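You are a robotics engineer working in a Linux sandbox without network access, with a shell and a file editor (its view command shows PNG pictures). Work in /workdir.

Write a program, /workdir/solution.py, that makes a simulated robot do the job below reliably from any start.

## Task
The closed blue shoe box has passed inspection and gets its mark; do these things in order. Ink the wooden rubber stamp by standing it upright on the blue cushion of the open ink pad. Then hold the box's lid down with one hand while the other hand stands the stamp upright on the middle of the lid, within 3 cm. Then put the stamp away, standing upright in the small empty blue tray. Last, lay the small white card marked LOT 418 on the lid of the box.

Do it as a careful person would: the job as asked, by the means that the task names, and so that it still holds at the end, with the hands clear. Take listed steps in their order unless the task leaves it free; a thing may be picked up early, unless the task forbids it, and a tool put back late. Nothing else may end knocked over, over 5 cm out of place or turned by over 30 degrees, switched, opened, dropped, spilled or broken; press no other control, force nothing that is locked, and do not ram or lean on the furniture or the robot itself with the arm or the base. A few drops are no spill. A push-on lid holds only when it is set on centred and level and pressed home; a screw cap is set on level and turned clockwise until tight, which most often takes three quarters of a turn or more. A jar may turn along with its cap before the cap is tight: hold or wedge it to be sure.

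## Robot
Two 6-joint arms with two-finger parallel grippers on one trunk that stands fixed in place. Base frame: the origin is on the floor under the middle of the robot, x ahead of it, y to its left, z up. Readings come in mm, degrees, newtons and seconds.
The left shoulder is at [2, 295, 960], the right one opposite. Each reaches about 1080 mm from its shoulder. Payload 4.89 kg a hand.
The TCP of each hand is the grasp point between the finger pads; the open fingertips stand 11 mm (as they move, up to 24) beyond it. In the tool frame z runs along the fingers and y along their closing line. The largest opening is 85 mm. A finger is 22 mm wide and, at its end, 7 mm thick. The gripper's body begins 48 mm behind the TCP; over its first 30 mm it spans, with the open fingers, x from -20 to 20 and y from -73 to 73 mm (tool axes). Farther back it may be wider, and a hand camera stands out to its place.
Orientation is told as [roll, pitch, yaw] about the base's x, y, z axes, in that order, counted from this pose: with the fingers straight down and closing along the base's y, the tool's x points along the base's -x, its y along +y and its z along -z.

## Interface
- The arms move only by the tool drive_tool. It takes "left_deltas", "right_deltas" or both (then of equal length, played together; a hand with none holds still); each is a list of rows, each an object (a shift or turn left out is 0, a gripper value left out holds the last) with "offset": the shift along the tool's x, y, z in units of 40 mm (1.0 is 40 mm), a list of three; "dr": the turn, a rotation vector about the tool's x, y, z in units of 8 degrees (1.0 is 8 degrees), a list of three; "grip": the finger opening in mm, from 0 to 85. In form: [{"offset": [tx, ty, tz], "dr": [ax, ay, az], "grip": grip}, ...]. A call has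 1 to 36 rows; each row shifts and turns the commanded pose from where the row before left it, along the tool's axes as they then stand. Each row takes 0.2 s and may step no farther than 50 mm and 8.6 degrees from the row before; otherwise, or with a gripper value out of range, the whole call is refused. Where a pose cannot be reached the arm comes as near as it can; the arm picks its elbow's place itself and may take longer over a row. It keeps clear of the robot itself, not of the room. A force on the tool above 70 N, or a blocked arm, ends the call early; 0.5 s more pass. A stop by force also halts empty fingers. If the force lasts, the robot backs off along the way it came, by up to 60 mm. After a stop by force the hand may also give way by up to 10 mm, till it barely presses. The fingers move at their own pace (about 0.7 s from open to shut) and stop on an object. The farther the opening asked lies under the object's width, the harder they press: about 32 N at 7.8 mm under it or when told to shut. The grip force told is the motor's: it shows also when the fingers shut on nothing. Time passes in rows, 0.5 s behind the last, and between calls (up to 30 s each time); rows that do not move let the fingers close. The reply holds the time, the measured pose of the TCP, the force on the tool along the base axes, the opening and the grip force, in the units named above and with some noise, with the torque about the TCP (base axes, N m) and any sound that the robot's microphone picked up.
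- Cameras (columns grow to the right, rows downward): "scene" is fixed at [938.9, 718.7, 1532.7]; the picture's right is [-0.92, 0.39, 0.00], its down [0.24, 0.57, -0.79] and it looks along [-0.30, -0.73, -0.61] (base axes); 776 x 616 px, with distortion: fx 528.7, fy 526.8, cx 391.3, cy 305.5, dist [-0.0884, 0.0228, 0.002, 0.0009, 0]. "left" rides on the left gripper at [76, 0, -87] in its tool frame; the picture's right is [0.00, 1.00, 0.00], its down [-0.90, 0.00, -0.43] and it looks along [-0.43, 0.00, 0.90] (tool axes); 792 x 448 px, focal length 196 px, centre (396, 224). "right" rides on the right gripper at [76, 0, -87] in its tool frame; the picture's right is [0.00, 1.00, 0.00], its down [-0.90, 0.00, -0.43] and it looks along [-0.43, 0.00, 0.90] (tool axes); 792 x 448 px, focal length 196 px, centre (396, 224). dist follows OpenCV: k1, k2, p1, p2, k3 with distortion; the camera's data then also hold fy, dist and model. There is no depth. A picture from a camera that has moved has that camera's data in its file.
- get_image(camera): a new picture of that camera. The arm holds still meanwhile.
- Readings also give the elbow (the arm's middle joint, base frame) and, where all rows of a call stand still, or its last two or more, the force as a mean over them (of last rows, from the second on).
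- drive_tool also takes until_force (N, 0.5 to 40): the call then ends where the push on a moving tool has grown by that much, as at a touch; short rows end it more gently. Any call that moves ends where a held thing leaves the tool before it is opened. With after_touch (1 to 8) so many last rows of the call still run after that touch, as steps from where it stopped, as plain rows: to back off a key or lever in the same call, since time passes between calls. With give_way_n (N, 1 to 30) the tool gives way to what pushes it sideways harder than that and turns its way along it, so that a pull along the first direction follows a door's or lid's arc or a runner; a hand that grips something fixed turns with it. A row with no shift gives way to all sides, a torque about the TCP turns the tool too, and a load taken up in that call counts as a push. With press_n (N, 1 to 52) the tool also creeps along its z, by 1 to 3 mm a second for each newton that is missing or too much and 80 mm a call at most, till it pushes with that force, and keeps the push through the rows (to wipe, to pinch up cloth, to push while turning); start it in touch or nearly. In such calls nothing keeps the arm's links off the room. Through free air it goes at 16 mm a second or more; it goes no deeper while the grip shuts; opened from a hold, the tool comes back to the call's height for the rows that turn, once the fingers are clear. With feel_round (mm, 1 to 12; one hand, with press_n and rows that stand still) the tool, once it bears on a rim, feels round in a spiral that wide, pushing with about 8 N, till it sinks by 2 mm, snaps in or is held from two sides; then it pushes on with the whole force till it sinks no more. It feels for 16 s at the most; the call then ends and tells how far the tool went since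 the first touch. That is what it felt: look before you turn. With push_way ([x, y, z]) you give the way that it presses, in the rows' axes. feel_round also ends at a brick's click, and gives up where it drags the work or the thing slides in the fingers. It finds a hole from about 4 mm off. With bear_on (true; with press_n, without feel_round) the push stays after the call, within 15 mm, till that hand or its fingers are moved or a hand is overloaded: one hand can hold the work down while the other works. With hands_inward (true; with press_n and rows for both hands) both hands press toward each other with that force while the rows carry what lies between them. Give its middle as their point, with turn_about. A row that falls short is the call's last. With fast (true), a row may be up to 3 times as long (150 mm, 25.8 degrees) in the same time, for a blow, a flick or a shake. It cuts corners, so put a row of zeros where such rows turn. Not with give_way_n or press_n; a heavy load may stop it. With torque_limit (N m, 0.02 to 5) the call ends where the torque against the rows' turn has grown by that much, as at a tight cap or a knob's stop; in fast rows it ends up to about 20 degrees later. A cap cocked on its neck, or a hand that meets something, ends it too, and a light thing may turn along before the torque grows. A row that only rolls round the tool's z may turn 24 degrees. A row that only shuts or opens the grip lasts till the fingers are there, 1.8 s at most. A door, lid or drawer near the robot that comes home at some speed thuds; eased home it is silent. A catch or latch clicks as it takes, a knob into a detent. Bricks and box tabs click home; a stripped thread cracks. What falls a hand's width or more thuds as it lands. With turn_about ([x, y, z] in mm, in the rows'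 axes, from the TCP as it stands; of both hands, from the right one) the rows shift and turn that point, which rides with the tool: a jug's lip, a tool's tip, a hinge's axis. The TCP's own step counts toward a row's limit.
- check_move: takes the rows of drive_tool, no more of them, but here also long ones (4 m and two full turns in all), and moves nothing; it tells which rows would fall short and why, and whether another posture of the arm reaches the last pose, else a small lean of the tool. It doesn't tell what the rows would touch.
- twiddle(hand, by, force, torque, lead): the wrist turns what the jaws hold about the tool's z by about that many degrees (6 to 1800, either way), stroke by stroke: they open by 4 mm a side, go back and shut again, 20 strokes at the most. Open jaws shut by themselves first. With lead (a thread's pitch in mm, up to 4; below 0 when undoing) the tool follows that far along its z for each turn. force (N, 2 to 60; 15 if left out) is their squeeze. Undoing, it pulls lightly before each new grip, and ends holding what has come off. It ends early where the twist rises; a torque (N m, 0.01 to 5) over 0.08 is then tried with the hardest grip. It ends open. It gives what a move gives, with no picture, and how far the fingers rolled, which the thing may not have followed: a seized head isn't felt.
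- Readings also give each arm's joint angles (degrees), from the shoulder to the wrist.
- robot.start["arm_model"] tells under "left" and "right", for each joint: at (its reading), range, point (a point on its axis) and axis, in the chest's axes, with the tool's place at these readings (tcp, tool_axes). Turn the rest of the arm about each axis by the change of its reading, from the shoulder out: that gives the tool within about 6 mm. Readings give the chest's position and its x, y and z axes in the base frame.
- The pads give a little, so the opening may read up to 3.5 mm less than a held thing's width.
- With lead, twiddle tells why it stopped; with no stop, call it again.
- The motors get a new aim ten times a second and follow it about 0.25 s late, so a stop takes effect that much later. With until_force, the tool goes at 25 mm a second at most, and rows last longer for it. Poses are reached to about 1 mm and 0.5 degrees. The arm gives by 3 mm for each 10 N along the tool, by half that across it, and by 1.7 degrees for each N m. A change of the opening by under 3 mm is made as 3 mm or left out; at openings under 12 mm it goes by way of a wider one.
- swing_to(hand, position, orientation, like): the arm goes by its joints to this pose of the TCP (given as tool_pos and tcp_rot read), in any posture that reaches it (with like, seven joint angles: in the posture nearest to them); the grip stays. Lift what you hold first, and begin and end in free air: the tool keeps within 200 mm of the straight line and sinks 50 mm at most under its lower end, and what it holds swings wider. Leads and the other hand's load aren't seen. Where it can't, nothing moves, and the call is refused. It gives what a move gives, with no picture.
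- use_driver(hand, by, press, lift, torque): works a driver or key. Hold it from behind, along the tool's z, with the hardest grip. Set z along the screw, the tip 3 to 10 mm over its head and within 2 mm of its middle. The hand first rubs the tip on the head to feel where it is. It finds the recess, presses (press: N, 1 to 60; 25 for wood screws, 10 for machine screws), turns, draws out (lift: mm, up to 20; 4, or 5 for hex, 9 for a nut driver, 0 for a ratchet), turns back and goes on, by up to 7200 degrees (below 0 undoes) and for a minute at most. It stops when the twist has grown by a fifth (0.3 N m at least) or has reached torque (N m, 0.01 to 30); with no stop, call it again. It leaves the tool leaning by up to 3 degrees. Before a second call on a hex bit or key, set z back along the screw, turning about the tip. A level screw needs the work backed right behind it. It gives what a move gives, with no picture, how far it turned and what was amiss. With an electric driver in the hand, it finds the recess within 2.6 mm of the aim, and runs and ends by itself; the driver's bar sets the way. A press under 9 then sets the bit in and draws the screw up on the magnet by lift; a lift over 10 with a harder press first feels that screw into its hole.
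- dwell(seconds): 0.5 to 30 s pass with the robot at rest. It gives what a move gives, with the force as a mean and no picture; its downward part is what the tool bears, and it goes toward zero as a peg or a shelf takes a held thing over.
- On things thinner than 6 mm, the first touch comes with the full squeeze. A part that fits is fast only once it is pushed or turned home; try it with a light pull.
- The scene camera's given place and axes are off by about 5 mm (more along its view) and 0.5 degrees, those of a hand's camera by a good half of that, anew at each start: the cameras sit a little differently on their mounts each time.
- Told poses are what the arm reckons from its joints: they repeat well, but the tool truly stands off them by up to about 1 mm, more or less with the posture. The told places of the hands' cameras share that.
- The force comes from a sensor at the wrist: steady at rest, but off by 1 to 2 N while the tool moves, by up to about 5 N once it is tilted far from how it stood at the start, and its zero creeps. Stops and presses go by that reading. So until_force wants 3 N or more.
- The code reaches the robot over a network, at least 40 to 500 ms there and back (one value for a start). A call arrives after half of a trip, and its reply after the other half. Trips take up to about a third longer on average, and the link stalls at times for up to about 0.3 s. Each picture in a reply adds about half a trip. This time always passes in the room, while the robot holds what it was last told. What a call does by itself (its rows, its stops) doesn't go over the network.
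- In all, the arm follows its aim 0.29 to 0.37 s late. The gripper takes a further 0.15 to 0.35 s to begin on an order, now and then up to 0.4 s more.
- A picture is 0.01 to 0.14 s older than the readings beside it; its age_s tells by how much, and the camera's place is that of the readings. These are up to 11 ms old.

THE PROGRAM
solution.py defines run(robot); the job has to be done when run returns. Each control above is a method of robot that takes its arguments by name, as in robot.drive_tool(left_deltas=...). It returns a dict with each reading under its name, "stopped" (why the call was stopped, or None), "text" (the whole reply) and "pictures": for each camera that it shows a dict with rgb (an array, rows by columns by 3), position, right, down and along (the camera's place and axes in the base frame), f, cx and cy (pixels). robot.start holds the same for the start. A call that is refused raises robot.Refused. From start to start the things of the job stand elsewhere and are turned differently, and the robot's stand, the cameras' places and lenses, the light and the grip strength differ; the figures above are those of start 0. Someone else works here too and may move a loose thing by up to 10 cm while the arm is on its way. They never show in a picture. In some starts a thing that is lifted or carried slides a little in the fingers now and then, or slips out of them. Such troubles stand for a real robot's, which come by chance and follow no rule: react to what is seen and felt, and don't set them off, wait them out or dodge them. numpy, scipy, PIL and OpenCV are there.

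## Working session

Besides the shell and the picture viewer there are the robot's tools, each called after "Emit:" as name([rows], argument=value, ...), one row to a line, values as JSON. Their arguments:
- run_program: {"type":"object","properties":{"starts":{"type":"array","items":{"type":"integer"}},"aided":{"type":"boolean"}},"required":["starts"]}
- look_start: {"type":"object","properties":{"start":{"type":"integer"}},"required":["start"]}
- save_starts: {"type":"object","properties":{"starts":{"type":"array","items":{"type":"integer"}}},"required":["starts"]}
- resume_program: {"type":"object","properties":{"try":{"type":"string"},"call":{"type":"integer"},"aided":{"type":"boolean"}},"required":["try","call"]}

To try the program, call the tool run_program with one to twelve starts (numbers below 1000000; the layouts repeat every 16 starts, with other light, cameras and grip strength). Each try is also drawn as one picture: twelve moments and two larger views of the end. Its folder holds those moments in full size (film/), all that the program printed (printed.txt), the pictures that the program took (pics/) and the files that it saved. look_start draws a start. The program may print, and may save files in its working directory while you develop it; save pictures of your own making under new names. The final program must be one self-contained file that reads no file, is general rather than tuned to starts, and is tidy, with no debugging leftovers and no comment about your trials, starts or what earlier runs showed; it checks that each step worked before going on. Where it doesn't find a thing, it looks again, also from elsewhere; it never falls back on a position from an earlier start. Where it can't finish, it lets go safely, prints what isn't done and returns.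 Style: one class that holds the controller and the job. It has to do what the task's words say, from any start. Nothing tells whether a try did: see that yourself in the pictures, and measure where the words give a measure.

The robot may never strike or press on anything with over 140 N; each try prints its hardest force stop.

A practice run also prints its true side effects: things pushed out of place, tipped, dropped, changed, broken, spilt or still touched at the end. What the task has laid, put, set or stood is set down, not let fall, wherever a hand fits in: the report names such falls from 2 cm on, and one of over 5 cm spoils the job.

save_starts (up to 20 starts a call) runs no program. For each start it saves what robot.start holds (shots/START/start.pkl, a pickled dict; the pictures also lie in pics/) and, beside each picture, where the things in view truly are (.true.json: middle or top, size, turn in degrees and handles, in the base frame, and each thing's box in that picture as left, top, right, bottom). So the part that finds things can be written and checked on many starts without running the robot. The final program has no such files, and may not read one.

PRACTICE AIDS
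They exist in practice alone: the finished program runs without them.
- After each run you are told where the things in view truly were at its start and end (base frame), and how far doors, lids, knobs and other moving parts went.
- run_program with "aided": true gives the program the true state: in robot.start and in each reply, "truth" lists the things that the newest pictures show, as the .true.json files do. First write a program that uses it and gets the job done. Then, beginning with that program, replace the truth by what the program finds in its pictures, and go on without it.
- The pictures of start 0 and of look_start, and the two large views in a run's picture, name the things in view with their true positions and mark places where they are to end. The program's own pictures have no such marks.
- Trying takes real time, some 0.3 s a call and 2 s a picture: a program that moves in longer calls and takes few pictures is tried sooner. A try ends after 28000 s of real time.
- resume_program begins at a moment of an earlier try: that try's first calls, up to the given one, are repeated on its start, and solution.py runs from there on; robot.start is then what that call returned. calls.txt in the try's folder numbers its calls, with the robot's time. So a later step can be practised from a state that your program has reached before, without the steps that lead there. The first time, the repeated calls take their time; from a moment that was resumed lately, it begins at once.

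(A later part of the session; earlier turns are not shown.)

View /tmp/m0.png

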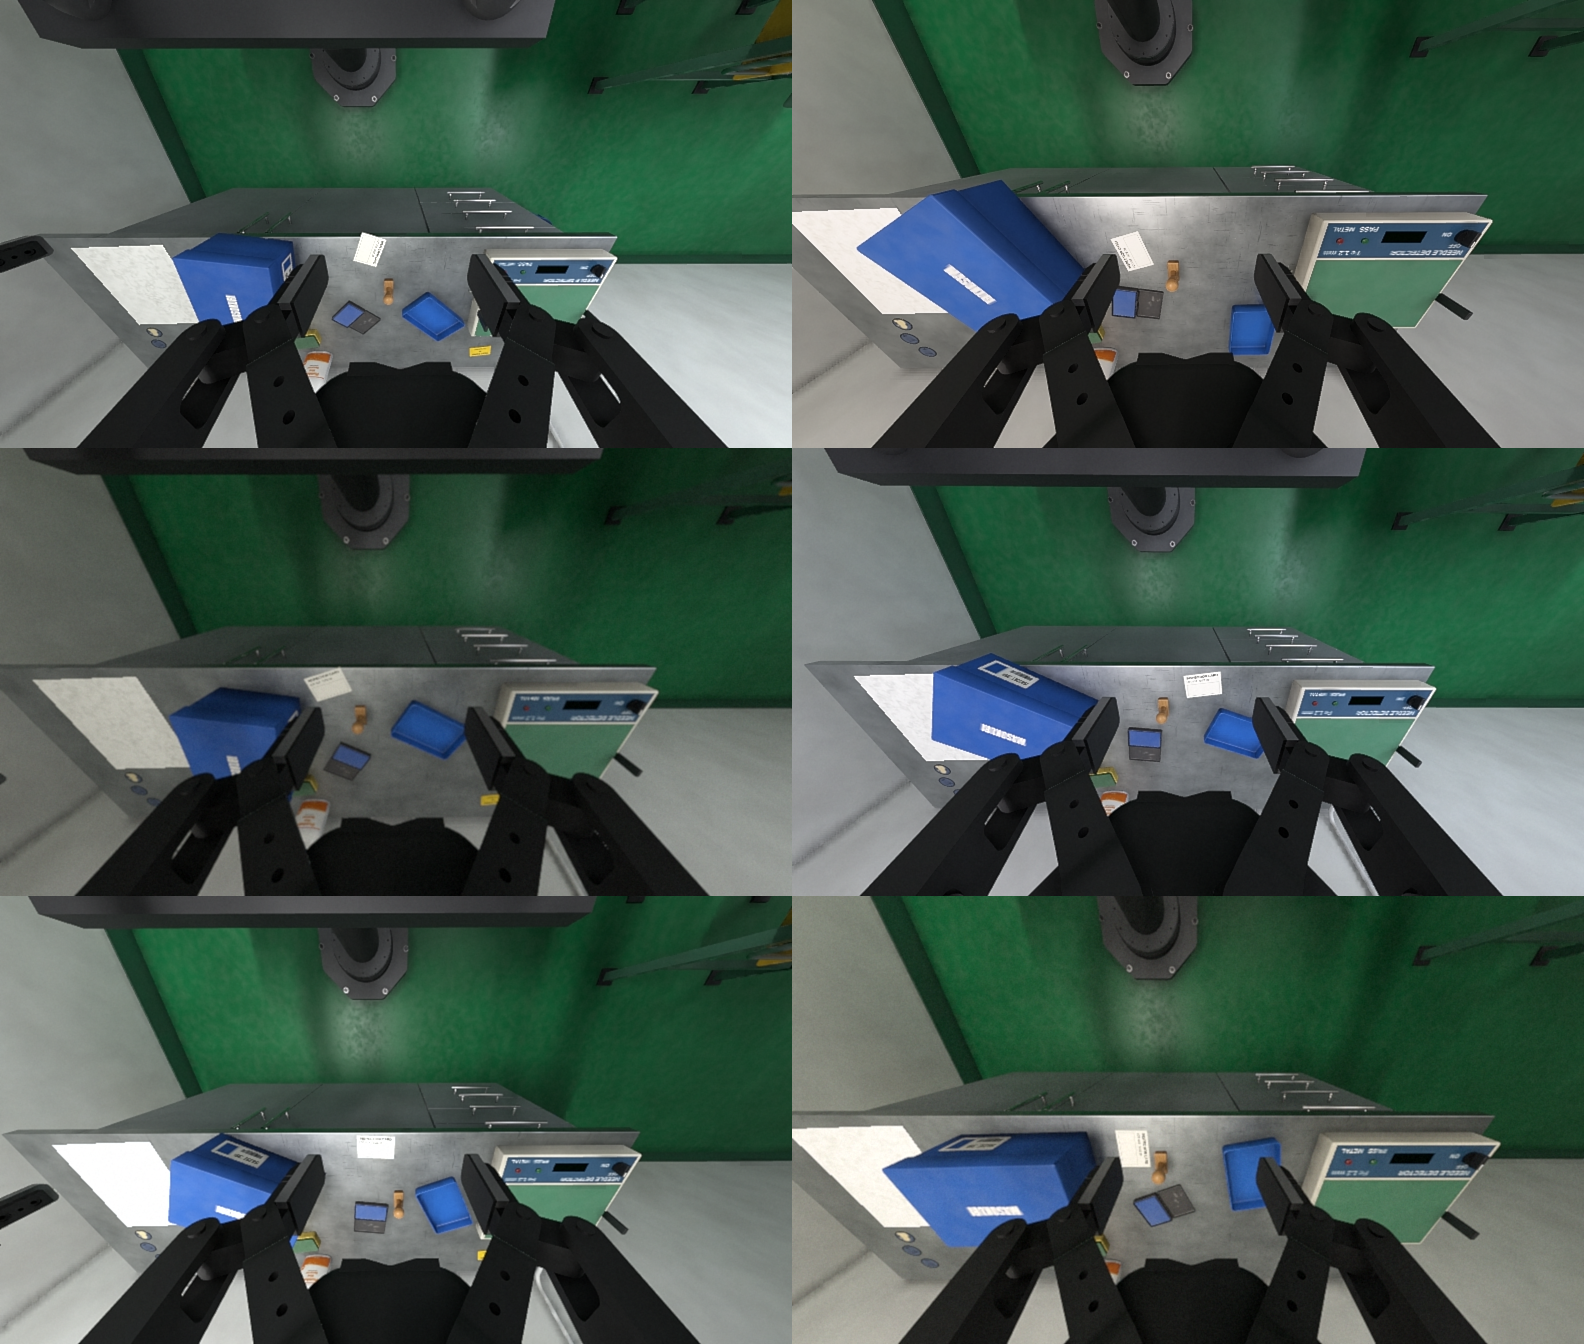

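```bash
mkdir -p /workdir/dev; cd /workdir/dev; cat > kin.py <<'E'
import numpy as np, pickle, json
from scipy.spatial.transform import Rotation as Rot
Z=np.array([0,0,1.]); M=np.array([1,-1,1.])
B=np.array([60,420,960.]); A2,A3,D4,D5,D6=425.,392.,134.,100.,242.
LO=np.array([-170,-95,2,-66,-170,-175.]); HI=np.array([170,112,164,273,170,175.])
def ik(hand,p,R,flip=1):
    p=np.array(p,float)
    if hand=='right': p=p*M; R=R*M[:,None]*M[None,:]
    z=R[:,2]; W=p-D6*z-B; d=np.hypot(W[0],W[1])
    if d<=D4: return None
    h=np.arctan2(W[1],W[0])+np.arcsin(D4/d)
    f=np.array([np.cos(h),np.sin(h),0]); n=np.array([-np.sin(h),np.cos(h),0])
    q5=flip*np.arccos(np.clip(-z@n,-1,1)); t=(z+np.cos(q5)*n)/np.sin(q5)
    ph=np.arctan2(t@f,-t[2]); a=np.cos(ph)*f+np.sin(ph)*Z
    J=W-D5*a; r,hh=J@f,J[2]
    c=(r*r+hh*hh-A2**2-A3**2)/(2*A2*A3)
    if abs(c)>1: return None
    q3=np.arccos(c); q2=np.arctan2(r,hh)-np.arctan2(A3*np.sin(q3),A2+A3*c)
    q4=(np.degrees(ph+q2+q3)+76)%360-76
    q6=np.arctan2(R[:,0]@np.cross(z,a),-R[:,0]@a)
    return np.array([-np.degrees(h),np.degrees(q2),np.degrees(q3),q4,np.degrees(q5),np.degrees(q6)])
def lean(heading,pitch,top=True):
    h,p=np.radians([heading,pitch])
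    z=np.array([np.sin(p)*np.cos(h),np.sin(p)*np.sin(h),-np.cos(p)])
    x=np.array([np.cos(p)*np.cos(h),np.cos(p)*np.sin(h),np.sin(p)])*(1 if top else -1)
    return np.column_stack([x,np.cross(z,x),z])
def truth(s):
    T={}
    for c in ['scene','left','right']:
        for t in json.load(open(f'/workdir/shots/{s}/pics/000_{c}.true.json'))['things']: T.setdefault(t['name'],t)
    return T
if __name__=='__main__':
    print(ik('left',[365.3,131,1269.9],np.diag([-1,1,-1.])),ik('right',[365.9,-128.2,1276.9],np.diag([-1,1,-1.])))
    for s in range(16):
        T=truth(s); out=[]
        pts={'S':np.array(T['rubber stamp']['handles'][0]),'P':np.array(T['ink pad']['top'])+[0,0,61],'L':np.array(T['box lid']['centre'])+[0,0,79],'T':np.array(T['sachet tray']['top'])+[0,0,61]}
        for hand in ['left','right']:
            for k,p in pts.items():
                best=None
                for pit in range(0,75,2):
                    for hd in range(-90,91,5):
                        q=ik(hand,p,lean(hd,pit))
                        if q is not None and q[2]>15 and abs(q[5])<172: best=pit;break
                    if best is not None: break
                out.append(f'{hand[0]}{k}:{best}')
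        print(s,*out)
E
python3 kin.py
```

```text
[24.84155667 -9.53055422 79.73353363 70.20297942 90.         24.84155667] [25.16894378 -8.87597708 78.10918336 69.23320628 90.         25.16894378]
0 lS:0 lP:20 lL:24 lT:0 rS:None rP:32 rL:0 rT:12
1 lS:0 lP:16 lL:22 lT:2 rS:20 rP:28 rL:0 rT:None
2 lS:0 lP:2 lL:20 lT:0 rS:8 rP:22 rL:0 rT:None
3 lS:0 lP:18 lL:None lT:0 rS:0 rP:20 rL:0 rT:28
4 lS:0 lP:0 lL:28 lT:10 rS:0 rP:0 rL:0 rT:None
5 lS:0 lP:6 lL:38 lT:20 rS:14 rP:34 rL:0 rT:None
6 lS:0 lP:10 lL:16 lT:14 rS:8 rP:14 rL:0 rT:None
7 lS:0 lP:6 lL:40 lT:10 rS:0 rP:14 rL:0 rT:None
8 lS:0 lP:8 lL:30 lT:0 rS:0 rP:10 rL:0 rT:22
9 lS:0 lP:0 lL:20 lT:0 rS:0 rP:4 rL:0 rT:None
10 lS:0 lP:16 lL:52 lT:16 rS:18 rP:48 rL:0 rT:None
11 lS:0 lP:2 lL:16 lT:0 rS:0 rP:8 rL:0 rT:56
12 lS:0 lP:4 lL:46 lT:0 rS:0 rP:4 rL:0 rT:12
13 lS:0 lP:10 lL:28 lT:0 rS:26 rP:26 rL:0 rT:None
14 lS:0 lP:12 lL:24 lT:6 rS:0 rP:24 rL:0 rT:None
15 lS:0 lP:8 lL:22 lT:0 rS:0 rP:26 rL:0 rT:46
```

```bash
cd /workdir; cat > dev/base.py <<'E'
import numpy as np, pickle, cv2
from scipy.spatial.transform import Rotation as Rot
Z=np.array([0,0,1.]); M=np.array([1,-1,1.]); R0=np.diag([-1,1,-1.])
B=np.array([60,420,960.]); A2,A3,D4,D5,D6=425.,392.,134.,100.,242.
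def ik(hand,p,R,flip=1):
    p=np.array(p,float)
    if hand=='right': p=p*M; R=R*M[:,None]*M[None,:]
    z=R[:,2]; W=p-D6*z-B; d=np.hypot(W[0],W[1])
    if d<=D4: return None
    h=np.arctan2(W[1],W[0])+np.arcsin(D4/d)
    f=np.array([np.cos(h),np.sin(h),0]); n=np.array([-np.sin(h),np.cos(h),0])
    q5=flip*np.arccos(np.clip(-z@n,-1,1)); t=(z+np.cos(q5)*n)/np.sin(q5)
    ph=np.arctan2(t@f,-t[2]); a=np.cos(ph)*f+np.sin(ph)*Z
    J=W-D5*a; r,hh=J@f,J[2]
    c=(r*r+hh*hh-A2**2-A3**2)/(2*A2*A3)
    if abs(c)>1: return None
    q3=np.arccos(c); q2=np.arctan2(r,hh)-np.arctan2(A3*np.sin(q3),A2+A3*c)
    q4=(np.degrees(ph+q2+q3)+76)%360-76
    q6=np.arctan2(R[:,0]@np.cross(z,a),-R[:,0]@a)
    return np.array([-np.degrees(h),np.degrees(q2),np.degrees(q3),q4,np.degrees(q5),np.degrees(q6)])
def fk(hand,q):
    q=np.radians(q); h=-q[0]
    f=np.array([np.cos(h),np.sin(h),0]); n=np.array([-np.sin(h),np.cos(h),0])
    J=B+A2*(np.sin(q[1])*f+np.cos(q[1])*Z)+A3*(np.sin(q[1]+q[2])*f+np.cos(q[1]+q[2])*Z)
    ph=q[3]-q[1]-q[2]; a=np.cos(ph)*f+np.sin(ph)*Z; t=np.sin(ph)*f-np.cos(ph)*Z
    z=np.sin(q[4])*t-np.cos(q[4])*n; x=-a*np.cos(q[5])+np.sin(q[5])*np.cross(z,a)
    p=J-D4*n+D5*a+D6*z; R=np.column_stack([x,np.cross(z,x),z])
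    if hand=='right': p=p*M; R=R*M[:,None]*M[None,:]
    return p,R
def lean(heading,pitch,top=True):
    h,p=np.radians([heading,pitch])
    z=np.array([np.sin(p)*np.cos(h),np.sin(p)*np.sin(h),-np.cos(p)])
    x=np.array([np.cos(p)*np.cos(h),np.cos(p)*np.sin(h),np.sin(p)])*(1 if top else -1)
    return np.column_stack([x,np.cross(z,x),z])
class Bot:
    def __init__(s,robot):
        s.r=robot; s.st=dict(robot.start); s.n=0; s.truth={}; s.take(robot.start)
    def take(s,rep):
        s.st.update(rep); s.last=rep
        for t in rep.get('truth',[]) or []:
            if isinstance(t,dict): s.truth[t['name']]=t
        return rep
    def pose(s,h):
        return np.array(s.st[h+'_tool_pos'],float), Rot.from_euler('xyz',s.st[h+'_tcp_rot'],degrees=True).as_matrix()@R0
    def q(s,h):
        q=s.st[h+'_joint angles']; return np.array([q[0],q[1]]+list(q[3:]))
    def rows(s,h,poses,grip=None):
        p,R=s.pose(h); out=[]
        for p2,R2 in poses:
            r={'offset':(R.T@(p2-p)/40).tolist(),'dr':(Rot.from_matrix(R.T@R2).as_rotvec(degrees=True)/8).tolist()}
            if grip is not None: r['grip']=grip
            out.append(r); p,R=p2,R2
        return out
    def play(s,h,poses,grip=None,**kw):
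        for i in range(0,len(poses),36):
            rep=s.take(s.r.drive_tool(**{h+'_deltas':s.rows(h,poses[i:i+36],grip)},**kw))
            if rep['stopped']: print('STOP',rep['stopped']); break
        p,R=s.pose(h); print(h,'t',s.st['t'],'p',p,'err',np.round(p-poses[-1][0],1),np.round(Rot.from_matrix(R@poses[-1][1].T).as_rotvec(degrees=True),1),'F',s.st[h+'_wrist_force'],'open',s.st[h+'_opening'],s.st[h+'_finger_force'],'q',s.q(h))
        return rep
    def line(s,h,p2,R2=None,step=35,grip=None,**kw):
        p,R=s.pose(h); R2=R if R2 is None else R2; p2=np.array(p2,float)
        rv=Rot.from_matrix(R.T@R2).as_rotvec(); n=int(max(1,np.ceil(np.linalg.norm(p2-p)/step),np.ceil(np.degrees(np.linalg.norm(rv))/7)))
        return s.play(h,[(p+(p2-p)*k/n,R@Rot.from_rotvec(rv*k/n).as_matrix()) for k in range(1,n+1)],grip,**kw)
    def joint(s,h,p2,R2,flip=1,grip=None):
        q0=s.q(h); q1=ik(h,p2,R2,flip); print('goal q',np.round(q1,1))
        n=2
        while True:
            P=[fk(h,q0+(q1-q0)*k/n) for k in range(n+1)]
            if all(np.linalg.norm(a[0]-b[0])<42 and Rot.from_matrix(a[1].T@b[1]).magnitude()<np.radians(7.8) for a,b in zip(P,P[1:])): break
            n+=1
        return s.play(h,P[1:],grip)
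    def grip(s,h,g,n=4):
        rep=s.take(s.r.drive_tool(**{h+'_deltas':[{'grip':g}]+[{}]*(n-1)})); print('grip',g,s.st[h+'_opening'],s.st[h+'_finger_force'],s.st[h+'_wrist_force'],s.st[h+'_tool_pos'],rep['stopped']); return rep
    def pic(s,cam,tag=''):
        rep=s.take(s.r.get_image(camera=cam)); P=rep['pictures'][cam]
        pickle.dump({'pic':P,'st':{k:v for k,v in s.st.items() if k!='pictures'},'truth':dict(s.truth)},open(f'p{s.n:02d}_{cam}{tag}.pkl','wb')); s.n+=1
        return P
E
cat > dev/e1.py <<'E'
def run(robot):
    import os; print(os.getcwd(), os.listdir('.'))
    b=Bot(robot); print(robot.start.get('truth')); print([m for m in dir(robot) if not m.startswith('_')])
    rep=b.joint('left',[720,100,1200],lean(-32,25))
    print(rep['text']); print({k:v for k,v in rep.items() if k not in('text','pictures','truth')}, rep['pictures'].keys())
    b.pic('left'); b.pic('scene'); b.pic('right')
    b.joint('right',[660,-230,1230],lean(32,25))
    b.pic('right'); b.pic('scene')
    k=np.array(b.truth['rubber stamp']['handles'][0]); R=lean(-25,30)
    b.line('left',k-R[:,2]*100,R); b.pic('left')
    b.line('left',k-R[:,2]*50,R); b.pic('left')
    b.line('left',k,R,step=15); b.pic('left'); b.pic('scene')
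    b.grip('left',0); b.pic('left'); 
    b.line('left',k+[0,0,60],R,step=15); b.pic('left'); b.pic('scene')
    print(robot.dwell(seconds=1)['text'])
    rep=b.line('left',k+[0,0,-10],R,step=5,until_force=4); print(rep['text'])
    print(b.take(robot.dwell(seconds=1))['text'])
    rep=b.grip('left',60); print(rep['text'])
    b.pic('left')
    b.line('left',k-R[:,2]*100,R); b.pic('left')
    b.grip('left',0); b.pic('left'); b.pic('scene')
E
cat dev/base.py dev/e1.py > solution.py
```

```text
(no output)
```

Emit:
run_program(starts=[0], aided=true)

```text
start 0: the program ran to its end; ended at 42 s after 29 calls; force stops 0; side effects: none; picture: runs/002_start0/film.png
truly, at the start (base frame, mm): rubber stamp middle [894.0, 282.0, 899.0], turned 0.0 degrees; ink pad top [962.0, 57.0, 874.0], turned 36.0 degrees; box lid middle [755.0, -243.0, 972.0], turned 98.0 degrees; sachet tray top [709.0, 269.0, 863.0], turned -161.0 degrees; inspection card middle [702.0, -4.0, 860.0], turned -93.0 degrees
truly, at the end (base frame, mm): rubber stamp middle [895.0, 283.0, 899.0], turned 0.0 degrees; ink pad top [962.0, 57.0, 874.0], turned 36.0 degrees; box lid middle [755.0, -243.0, 972.0], turned 98.0 degrees; sachet tray top [709.0, 269.0, 863.0], turned -161.0 degrees; inspection card middle [702.0, -4.0, 860.0], turned -93.0 degrees; sachet tray middle [709.0, 269.0, 875.0], turned -71.0 degrees; ink pad middle [941.0, 86.0, 868.0], turned 36.0 degrees; shoe box middle [755.0, -243.0, 923.0], turned 98.0 degrees; test card middle [1170.0, 520.0, 862.0], turned -80.0 degrees
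.6]
left_elbow: [344.9, 432.0, 1275.0]
right_tool_pos: [659.9, -230.1, 1230.0]
right_tcp_rot: [-0.3, 25.0, -148.0]
right_wrist_force: [-0.8, 0.0, 0.9]
right_ft_torque: [-0.02, -0.05, -0.04]
right_opening: 85.1
right_finger_force: 0.0
right_joint angles: [0.1, 4.0, 0.0, 81.8, 107.3, 76.8, 150.5]
right_elbow: [90.1, -412.8, 1383.9]
left joints allow a turn about the tool's z of: [330.0, -20.0]
chest position: [-0.1, 0.1, 960.0]
chest axes: [[1.0, 0.0, 0.0], [0.0, 1.0, 0.0], [0.0, 0.0, 1.0]]
stopped in row 14 (left hand): the force on the tool changed by as much as was asked; the commanded pose now lies on the row's line, as far along as the tool got
t: 33.0
left_tool_pos: [894.1, 283.0, 921.3]
left_tcp_rot: [0.1, 30.0, 155.1]
left_wrist_force: [-0.6, 0.7, 0.2]
left_mean force: [-0.26, 0.67, 0.18]
left_ft_torque: [-0.05, -0.07, -0.01]
left_opening: 30.8
left_finger_force: 31.7
left_joint angles: [-3.8, 42.1, 0.0, 76.8, 145.7, 76.0, 154.6]
left_elbow: [344.9, 432.0, 1275.0]
right_tool_pos: [659.9, -230.1, 1230.0]
right_tcp_rot: [-0.3, 25.0, -148.0]
right_wrist_force: [-1.0, -0.1, 1.0]
right_mean force: [-0.9, -0.2, 1.1]
right_ft_torque: [0.0, -0.07, -0.04]
right_opening: 85.1
right_finger_force: 0.1
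right_joint angles: [0.1, 4.0, 0.0, 81.8, 107.3, 76.8, 150.5]
right_elbow: [90.1, -412.8, 1383.9]
chest position: [-0.1, 0.1, 960.0]
chest axes: [[1.0, 0.0, 0.0], [0.0, 1.0, 0.0], [0.0, 0.0, 1.0]]
grip 60 60.5 0.0 [0.0, 0.7, 0.3] [894.1, 283.0, 921.3] None
t: 35.3
left_tool_pos: [894.1, 283.0, 921.3]
left_tcp_rot: [0.1, 30.0, 155.1]
left_wrist_force: [0.0, 0.7, 0.3]
left_mean force: [-0.16, 0.65, -0.02]
left_ft_torque: [-0.07, 0.0, -0.03]
left_opening: 60.5
left_finger_force: 0.0
left_joint angles: [-3.8, 42.1, 0.0, 76.9, 145.7, 76.0, 154.6]
left_elbow: [344.9, 432.0, 1275.0]
right_tool_pos: [659.9, -230.2, 1230.0]
right_tcp_rot: [-0.3, 25.0, -148.0]
right_wrist_force: [-0.8, -0.2, 0.9]
right_mean force: [-0.91, -0.2, 1.1]
right_ft_torque: [0.01, -0.06, -0.03]
right_opening: 85.1
right_finger_force: 0.1
right_joint angles: [0.1, 4.0, 0.0, 81.8, 107.3, 76.8, 150.5]
right_elbow: [90.1, -412.8, 1383.9]
left joints allow a turn about the tool's z of: [330.0, -20.0]
chest position: [-0.1, 0.1, 960.0]
chest axes: [[1.0, 0.0, 0.0], [0.0, 1.0, 0.0], [0.0, 0.0, 1.0]]
left t 37.4 p [ 848.4  303.3 1007.7] err [-0.3  0.2  0.1] [ 0.2 -0.1  0.1] F [0.1, 1.1, -0.6] open 60.5 0.0 q [ -5.8  30.8  82.1 139.3  75.3 152.7]
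grip 0 0.0 25.7 [-0.4, 0.8, -0.3] [849.2, 302.6, 1007.6] None
```

```bash
cd /workdir/runs/002_start0; ls . pics film; cat calls.txt | cut -c1-150 | head -40; grep -v -E '^(left_|right_|chest)' printed.txt | cut -c1-900
```

```text
.:
calls.txt
film
film.png
p00_left.pkl
p01_scene.pkl
p02_right.pkl
p03_right.pkl
p04_scene.pkl
p05_left.pkl
p06_left.pkl
p07_left.pkl
p08_scene.pkl
p09_left.pkl
p10_left.pkl
p11_scene.pkl
p12_left.pkl
p13_left.pkl
p14_left.pkl
p15_scene.pkl
pics
printed.txt
solution.py

film:
00_0s.png
01_5s.png
02_6s.png
03_11s.png
04_12s.png
05_17s.png
06_25s.png
07_25s.png
08_31s.png
09_37s.png
10_41s.png
11_42s.png

pics:
000_left.json
000_left.png
000_right.json
000_right.png
000_scene.json
000_scene.png
002_left.json
002_left.png
004_scene.json
004_scene.png
005_right.json
005_right.png
008_right.json
008_right.png
009_scene.json
009_scene.png
011_left.json
011_left.png
013_left.json
013_left.png
016_left.json
016_left.png
017_scene.json
017_scene.png
019_left.json
019_left.png
021_left.json
021_left.png
023_scene.json
023_scene.png
029_left.json
029_left.png
032_left.json
032_left.png
034_left.json
034_left.png
035_scene.json
035_scene.png
1 4.8 s drive_tool
2 5.1 s get_image
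3 5.6 s get_image
4 6.1 s get_image
5 11.2 s drive_tool
6 11.5 s get_image
7 12.0 s get_image
8 14.9 s drive_tool
9 15.2 s get_image
10 16.7 s drive_tool
11 17.1 s get_image
12 19.0 s drive_tool
13 19.3 s get_image
14 19.8 s get_image
15 22.5 s drive_tool
16 22.8 s get_image
17 24.7 s drive_tool
18 25.0 s get_image
19 25.5 s get_image
20 27.5 s dwell
21 31.1 s drive_tool
22 33.0 s dwell
23 35.3 s drive_tool
24 35.6 s get_image
25 37.4 s drive_tool
26 37.8 s get_image
27 40.6 s drive_tool
28 41.0 s get_image
29 41.5 s get_image
/workdir/runs/002_start0 ['.link', 'solution.py', 'printed.txt', 'pics']
[{'name': 'rubber stamp', 'centre': [894.0, 282.0, 899.0], 'size': [62.0, 32.0, 78.0], 'yaw': 0.0, 'tilt': 0, 'foot_top_z': [860.0, 938.0], 'handles': [[894.0, 282.0, 921.0]]}, {'name': 'ink pad', 'top': [962.0, 57.0, 874.0], 'size': [96.0, 58.0], 'yaw': 36.0}, {'name': 'box lid', 'centre': [755.0, -243.0, 972.0], 'size': [309.0, 219.0, 36.0], 'yaw': 98.0, 'tilt': 0, 'foot_top_z': [954.0, 990.0]}, {'name': 'sachet tray', 'top': [709.0, 269.0, 863.0], 'size': [120.0, 190.0], 'yaw': -161.0}, {'name': 'inspection card', 'centre': [702.0, -4.0, 860.0], 'size': [105.0, 74.0, 1.0], 'yaw': -93.0, 'tilt': 0, 'foot_top_z': [860.0, 861.0]}]
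['Refused', 'start']
goal q [ 12.6  18.4  69.3 111.4  81.9 162.3]
left t 4.8 p [ 720.1  100.  1201. ] err [ 0.1 -0.   1. ] [ 0.2  0.1 -0.1] F [-0.2, 0.6, -0.1] open 85.1 0.1 q [ 12.7  18.5  68.9 111.   82.  162.2]
t: 4.8
left joints allow a turn about the tool's z of: [330.0, -10.0]
{'stopped': None, 't': 4.8, 'left_tool_pos': [720.1, 100.0, 1201.0], 'left_tcp_rot': [-0.1, 24.8, 147.9], 'left_wrist_force': [-0.2, 0.6, -0.1], 'left_ft_torque': [-0.08, -0.04, 0.01], 'left_opening': 85.1, 'left_finger_force': 0.1, 'left_joint angles': [12.7, 18.5, 0.0, 68.9, 111.0, 82.0, 162.2], 'left_elbow': [189.9, 384.0, 1363.0], 'right_tool_pos': [365.7, -128.2, 1276.9], 'right_tcp_rot': [0.0, -0.1, 0.1], 'right_wrist_force': [-0.5, -1.2, 0.1], 'right_ft_torque': [0.22, -0.04, -0.02], 'right_opening': 85.1, 'right_finger_force': 0.2, 'right_joint angles': [25.2, -8.9, 0.0, 78.2, 69.3, 90.0, 25.2], 'right_elbow': [-3.0, -442.0, 1380.1], "left joints allow a turn about the tool's z of": [330.0, -10.0], 'chest position': [-0.2, 0.1, 960.0], 'chest axes': [[1.0, 0.0, 0.0002], [0.0, 1.0, 0.0], [-0.0002, 0.0, 1.0]]} dict_keys([])
goal q [  0.2   4.   81.8 107.4  77.1 150.7]
right t 11.2 p [ 659.6 -230.  1230.4] err [-0.4 -0.   0.4] [0.3 0.2 0.1] F [-0.7, 0.2, 1.4] open 85.1 0.0 q [  0.    4.   81.7 107.2  76.7 150.6]
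left t 14.9 p [ 848.4  302.7 1007.3] err [-0.3 -0.4 -0.3] [-0.   0.1  0.1] F [-0.4, 1.2, 0.0] open 85.1 0.1 q [ -5.8  30.9  81.9 139.   75.1 152.8]
left t 16.7 p [871.6 292.  963.5] err [ 0.3 -0.6 -0.8] [-0.1 -0.3 -0. ] F [-0.1, 1.2, -0.1] open 85.1 0.1 q [ -4.8  36.4  80.1 143.4  75.5 153.8]
left t 19.0 p [893.4 282.3 921.5] err [-0.6  0.3  0.5] [-0.1 -0.1  0. ] F [-0.2, 0.8, 0.1] open 85.1 0.1 q [ -3.8  42.   77.  145.9  75.9 154.6]
grip 0 30.8 32.4 [-0.3, 0.9, -0.6] [893.5, 282.6, 921.2] None
left t 24.7 p [893.8 281.4 980.6] err [-0.2 -0.6 -0.4] [-0.1  0.2  0. ] F [0.3, 0.8, -0.8] open 30.8 32.1 q [ -3.7  38.5  73.5 138.8  76.  154.7]
t: 27.5
STOP stopped in row 14 (left hand): the force on the tool changed by as much as was asked; the commanded pose now lies on the row's line, as far along as the tool got
left t 31.1 p [894.  283.  921.3] err [ 0.   1.  10.3] [-0.1  0.   0. ] F [-0.2, 0.3, 1.2] open 30.8 32.0 q [ -3.8  42.1  76.9 145.8  76.  154.6]
t: 31.1
left joints allow a turn about the tool's z of: [330.0, -20.0]
stopped in row 14 (left hand): the force on the tool changed by as much as was asked; the commanded pose now lies on the row's line, as far along as the tool got
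t: 33.0
grip 60 60.5 0.0 [0.0, 0.7, 0.3] [894.1, 283.0, 921.3] None
t: 35.3
left joints allow a turn about the tool's z of: [330.0, -20.0]
left t 37.4 p [ 848.4  303.3 1007.7] err [-0.3  0.2  0.1] [ 0.2 -0.1  0.1] F [0.1, 1.1, -0.6] open 60.5 0.0 q [ -5.8  30.8  82.1 139.3  75.3 152.7]
grip 0 0.0 25.7 [-0.4, 0.8, -0.3] [849.2, 302.6, 1007.6] None
```

View /workdir/runs/002_start0/film.png

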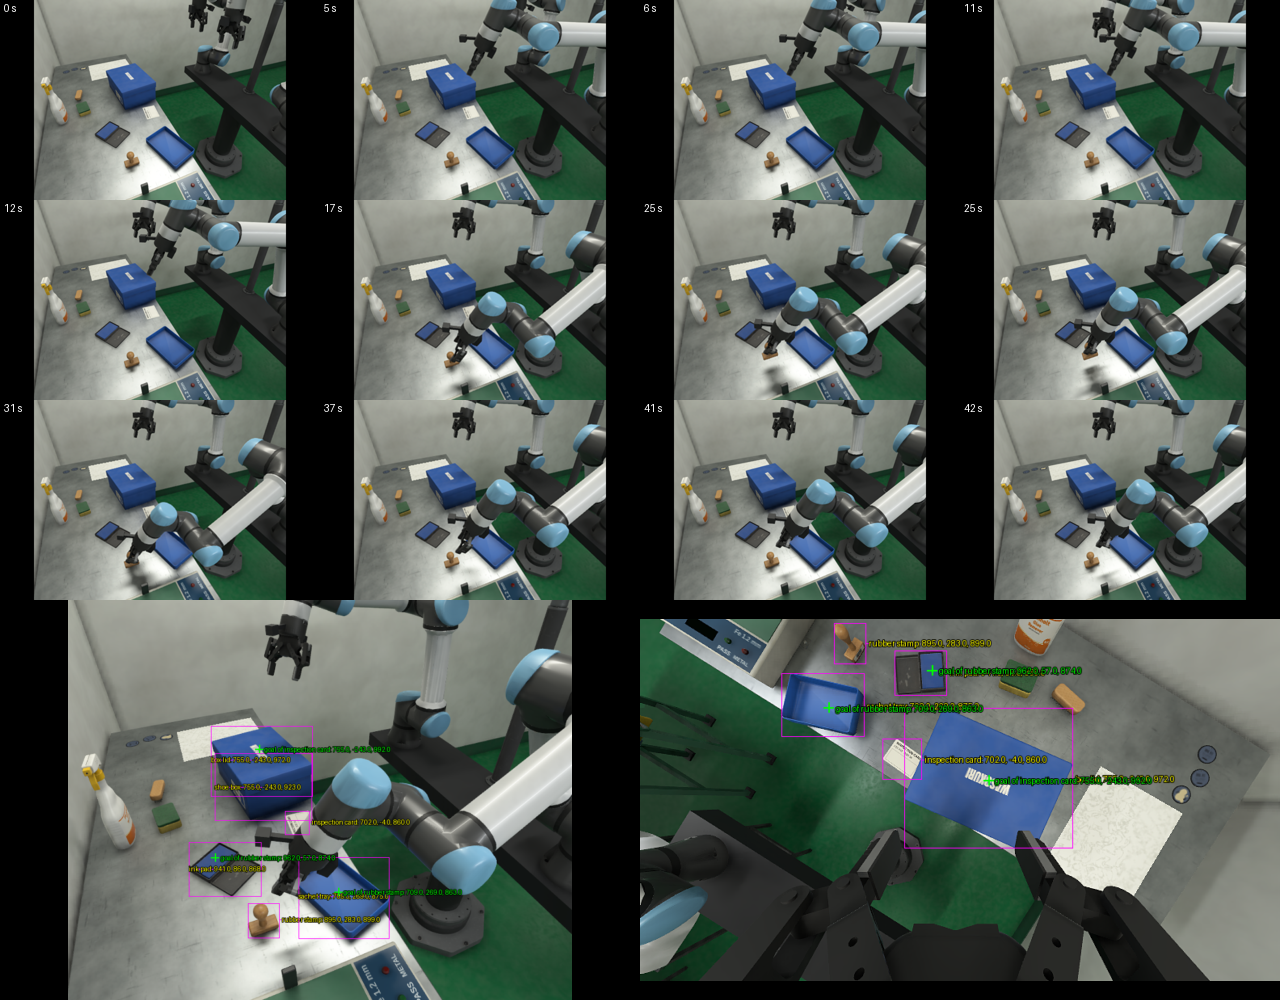

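```bash
cd /workdir; cat > dev/mont.py <<'E'
import sys
from PIL import Image
cols=int(sys.argv[1]); sc=float(sys.argv[2]); fs=sys.argv[3:]
ims=[Image.open(f).convert('RGB') for f in fs]; ims=[i.resize((int(i.width*sc),int(i.height*sc)),Image.LANCZOS) if sc!=1 else i for i in ims]
w=max(i.width for i in ims); h=max(i.height for i in ims)
W=Image.new('RGB',(w*cols,h*((len(ims)+cols-1)//cols)))
for k,i in enumerate(ims): W.paste(i,((k%cols)*w,(k//cols)*h))
W.save('/tmp/m.png')
E
cd runs/002_start0/pics; python3 /workdir/dev/mont.py 2 1 002_left.png 011_left.png 013_left.png 016_left.png 021_left.png 034_left.png
```

```text
(no output)
```

View /tmp/m.png

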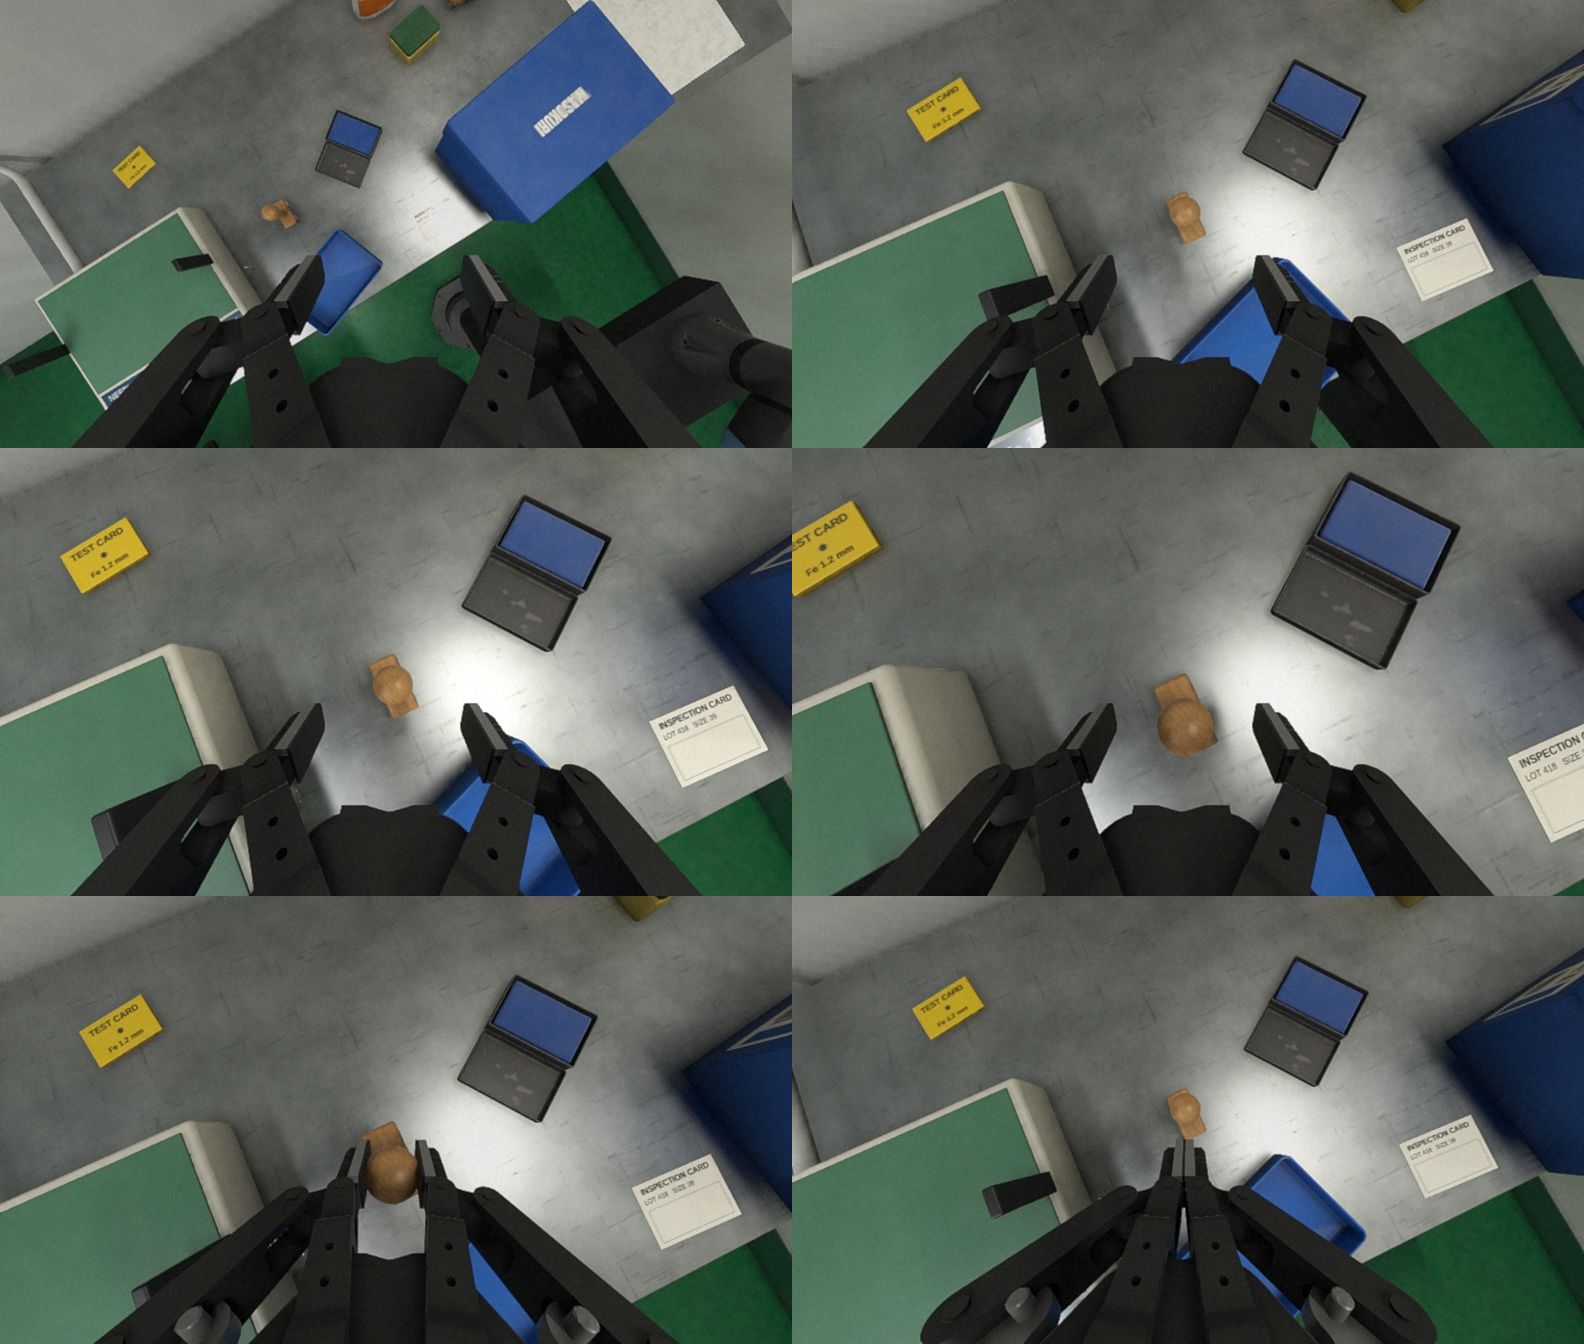

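```bash
cd /workdir/dev; cat > vis.py <<'E'
import numpy as np, cv2, pickle, json
def project(pic,P):
    d=np.asarray(P,float)-pic['position']; z=d@pic['along']; zz=np.where(z>1,z,np.nan)
    x,y=(d@pic['right'])/zz,(d@pic['down'])/zz
    if 'dist' in pic:
        k1,k2,p1,p2,k3=pic['dist']; r2=x*x+y*y; r2=np.where(r2<1.6,r2,np.nan); g=1+r2*(k1+r2*(k2+r2*k3))
        x,y=x*g+2*p1*x*y+p2*(r2+2*x*x), y*g+p1*(r2+2*y*y)+2*p2*x*y
    return np.stack([pic['f']*x+pic['cx'],pic.get('fy',pic['f'])*y+pic['cy']],-1)
def rays(pic,uv):
    uv=np.asarray(uv,float).reshape(-1,2)
    K=np.array([[pic['f'],0,pic['cx']],[0,pic.get('fy',pic['f']),pic['cy']],[0,0,1]])
    xy=cv2.undistortPoints(uv[:,None],K,np.asarray(pic.get('dist',np.zeros(5)),float))[:,0]
    return xy[:,:1]*pic['right']+xy[:,1:]*pic['down']+pic['along']
def onplane(pic,uv,z):
    r=rays(pic,uv); return pic['position']+r*((z-pic['position'][2])/r[:,2:])
def ortho(pic,z,x0,x1,y0,y1,res):
    X,Y=np.meshgrid(np.arange(x1,x0,-res),np.arange(y1,y0,-res),indexing='ij')
    uv=np.nan_to_num(project(pic,np.stack([X,Y,np.full_like(X,z,dtype=float)],-1)),nan=-9).astype(np.float32)
    return cv2.remap(pic['rgb'],uv[...,0],uv[...,1],cv2.INTER_LINEAR)
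def tri(obs):
    A=np.zeros((3,3));b=np.zeros(3)
    for pic,uv in obs:
        r=rays(pic,uv)[0]; r/=np.linalg.norm(r); m=np.eye(3)-np.outer(r,r); A+=m;b+=m@pic['position']
    return np.linalg.solve(A,b)
def start(s): return pickle.load(open(f'/workdir/shots/{s}/start.pkl','rb'))
def save(img,f='/tmp/m.png'): cv2.imwrite(f,img[...,::-1])
E
python3 -c "
from vis import *
L=lambda n: pickle.load(open('/workdir/runs/002_start0/'+n+'.pkl','rb'))['pic']
a,b,c=L('p00_left'),L('p05_left'),L('p14_left')
print('post top',tri([(a,(177,265)),(b,(986-792,304))]), 'post foot',tri([(a,(212,258)),(b,(1048-792,288))]))
print('det corner',tri([(a,(181,208)),(b,(1005-792,183))]))
s0=start(0)['pictures']['scene']
print('post top',tri([(a,(177,265)),(s0,(340,566))]))
print('far post top',tri([(a,(7,371)),(a,(7,371))]) if 0 else onplane(a,(7,371),1000))
print('det corners',onplane(a,[(181,208),(36,299),(104,410)],920))
print('bottle top',tri([(start(0)['pictures']['scene'],(36,245)),(start(0)['pictures']['scene'],(36,245))]) if 0 else '', 'bottle foot',onplane(s0,[(90,372)],860))
for s in (2,9,10,13):
    pass
ims=[]
for s in (0,9,10,13):
    im=ortho(start(s)['pictures']['scene'],860,500,1400,-700,900,2.0)
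    for x in range(500,1400,100): cv2.line(im,(0,(1400-x)//2),(12,(1400-x)//2),(255,0,0),1); cv2.putText(im,str(x),(14,(1400-x)//2+4),0,.35,(255,0,0))
    for y in range(-700,900,100): cv2.line(im,((900-y)//2,440),((900-y)//2,450),(255,0,0),1); cv2.putText(im,str(y),((900-y)//2-10,436),0,.35,(255,0,0))
    ims.append(im)
save(np.vstack([np.hstack(ims[:2]),np.hstack(ims[2:])]))
"
```

```text
post top [889.41368948 451.05726419 967.52243692] post foot [885.69371799 444.21197173 911.06685946]
det corner [1033.06811609  476.05315803  871.45205846]
post top [887.71091541 449.1162398  968.54294917]
far post top [[ 878.0793271   739.65818575 1000.        ]]
det corners [[1000.35801342  431.97328542  920.        ]
 [1002.27651488  778.41656216  920.        ]
 [ 740.56844541  785.34275908  920.        ]]
bottle top  bottle foot [[1191.60824166 -111.46810022  860.        ]]
```

View /tmp/m.png

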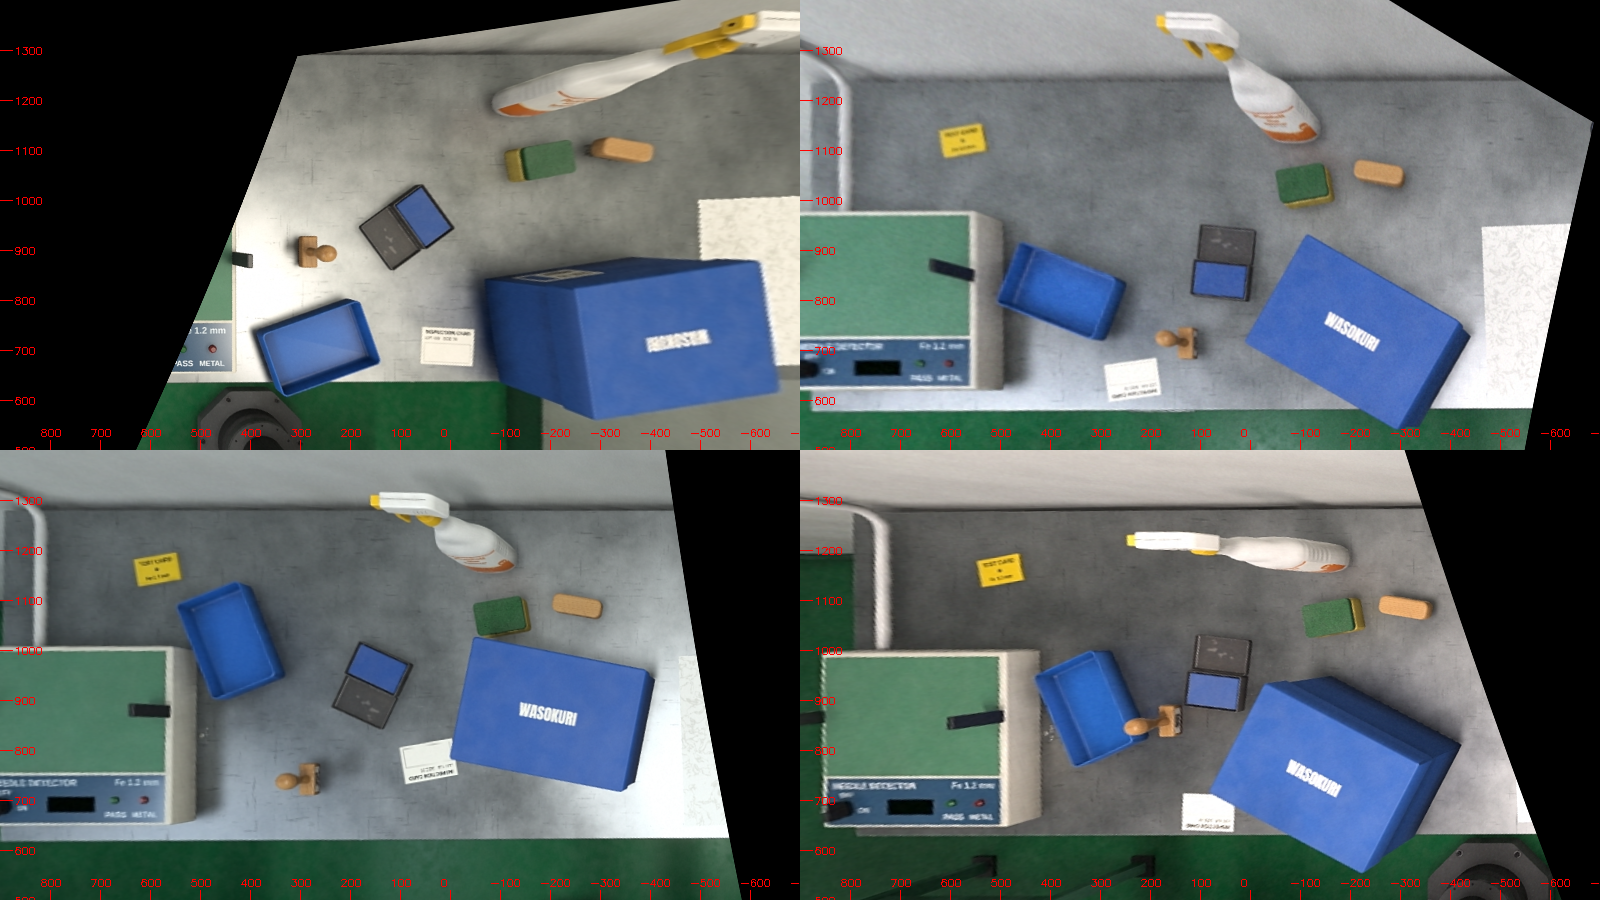

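```bash
cd /workdir; cat > dev/e2.py <<'E'
def flat(heading,side):
    h=np.radians(heading); z=np.array([np.cos(h),np.sin(h),0]); x=side*np.cross(Z,z)
    return np.column_stack([x,np.cross(z,x),z])
def swing(b,h,p,R,flip):
    q=ik(h,p,R,flip); print('swing q',np.round(q,1))
    rep=b.take(b.r.swing_to(hand=h,position=list(map(float,p)),orientation=Rot.from_matrix(R@R0).as_euler('xyz',degrees=True).tolist(),like=[q[0],q[1],0,q[2],q[3],q[4],q[5]]))
    print(rep['stopped'],b.st['t'],b.pose(h)[0],b.q(h))
def run(robot):
    b=Bot(robot); EDGE=637
    def card(): b.pic('scene'); print('   card',b.truth['inspection card'])
    c=np.array(b.truth['inspection card']['centre']); R=lean(-60,0)
    b.joint('left',c+[6,0,150],R,grip=0)
    b.line('left',c+[6,0,40],R)
    b.line('left',c+[6,0,15],R,step=3,until_force=3)
    d=EDGE+13-c[0]
    p,_=b.pose('left')
    rep=b.take(robot.drive_tool(left_deltas=[{}]*3+b.rows('left',[(p+[d*k/10,0,0],R) for k in range(1,11)])+[{}],press_n=5)); print(rep['text'][:420])
    card()
    b.line('left',b.pose('left')[0]+[0,0,100],R); card()
    b.joint('left',[720,200,1080],lean(-30,20),grip=85); b.pic('left')
    c=np.array(b.truth['inspection card']['centre'])
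    R=flat(10,1); g=np.array([EDGE-29,c[1]-7,862])
    swing(b,'right',g-R[:,2]*80+[0,0,200],R,-1); b.pic('scene')
    b.line('right',g-R[:,2]*80,R,grip=30); b.pic('right')
    b.line('right',g,R,step=10,until_force=6); b.pic('right'); b.pic('left')
    b.grip('right',0); card(); b.pic('right'); b.pic('left')
    b.line('right',g+[10,0,25],R,step=8); b.line('right',g+[60,0,160],R,step=20); card(); b.pic('right'); b.pic('left')
    L=b.truth['box lid']; lc=np.array(L['centre']); R=flat(8,1); n=R[:,2]
    e=np.array([lc[0],lc[1],992])-n*(109.5+29)
    b.line('right',e+[40,0,30],R,step=20); b.line('right',e+[0,0,20],R,step=20); card(); b.pic('right')
    b.line('right',e,R,step=5,until_force=3); card()
    b.grip('right',30); card()
    b.line('right',e-n*70,R,step=15); card(); b.pic('right')
    b.line('right',e-n*100+[0,0,180],R); b.pic('right')
    c=np.array(b.truth['inspection card']['centre']); R=np.diag([-1,1,-1.])
    swing(b,'right',c+[10,0,200],R,1)
    b.line('right',c+[10,0,40],R,grip=0)
    b.line('right',c+[10,0,15],R,step=3,until_force=3)
    p,_=b.pose('right'); d=(lc-c)*[1,1,0]
    rep=b.take(robot.drive_tool(right_deltas=[{}]*3+b.rows('right',[(p+d*k/12,R) for k in range(1,13)])+[{}],press_n=4)); print(rep['text'][:100],b.st['right_wrist_force'])
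    b.line('right',b.pose('right')[0]+[0,0,100],R); card(); b.pic('right')
E
cat dev/base.py dev/e2.py > solution.py
```

```text
(no output)
```

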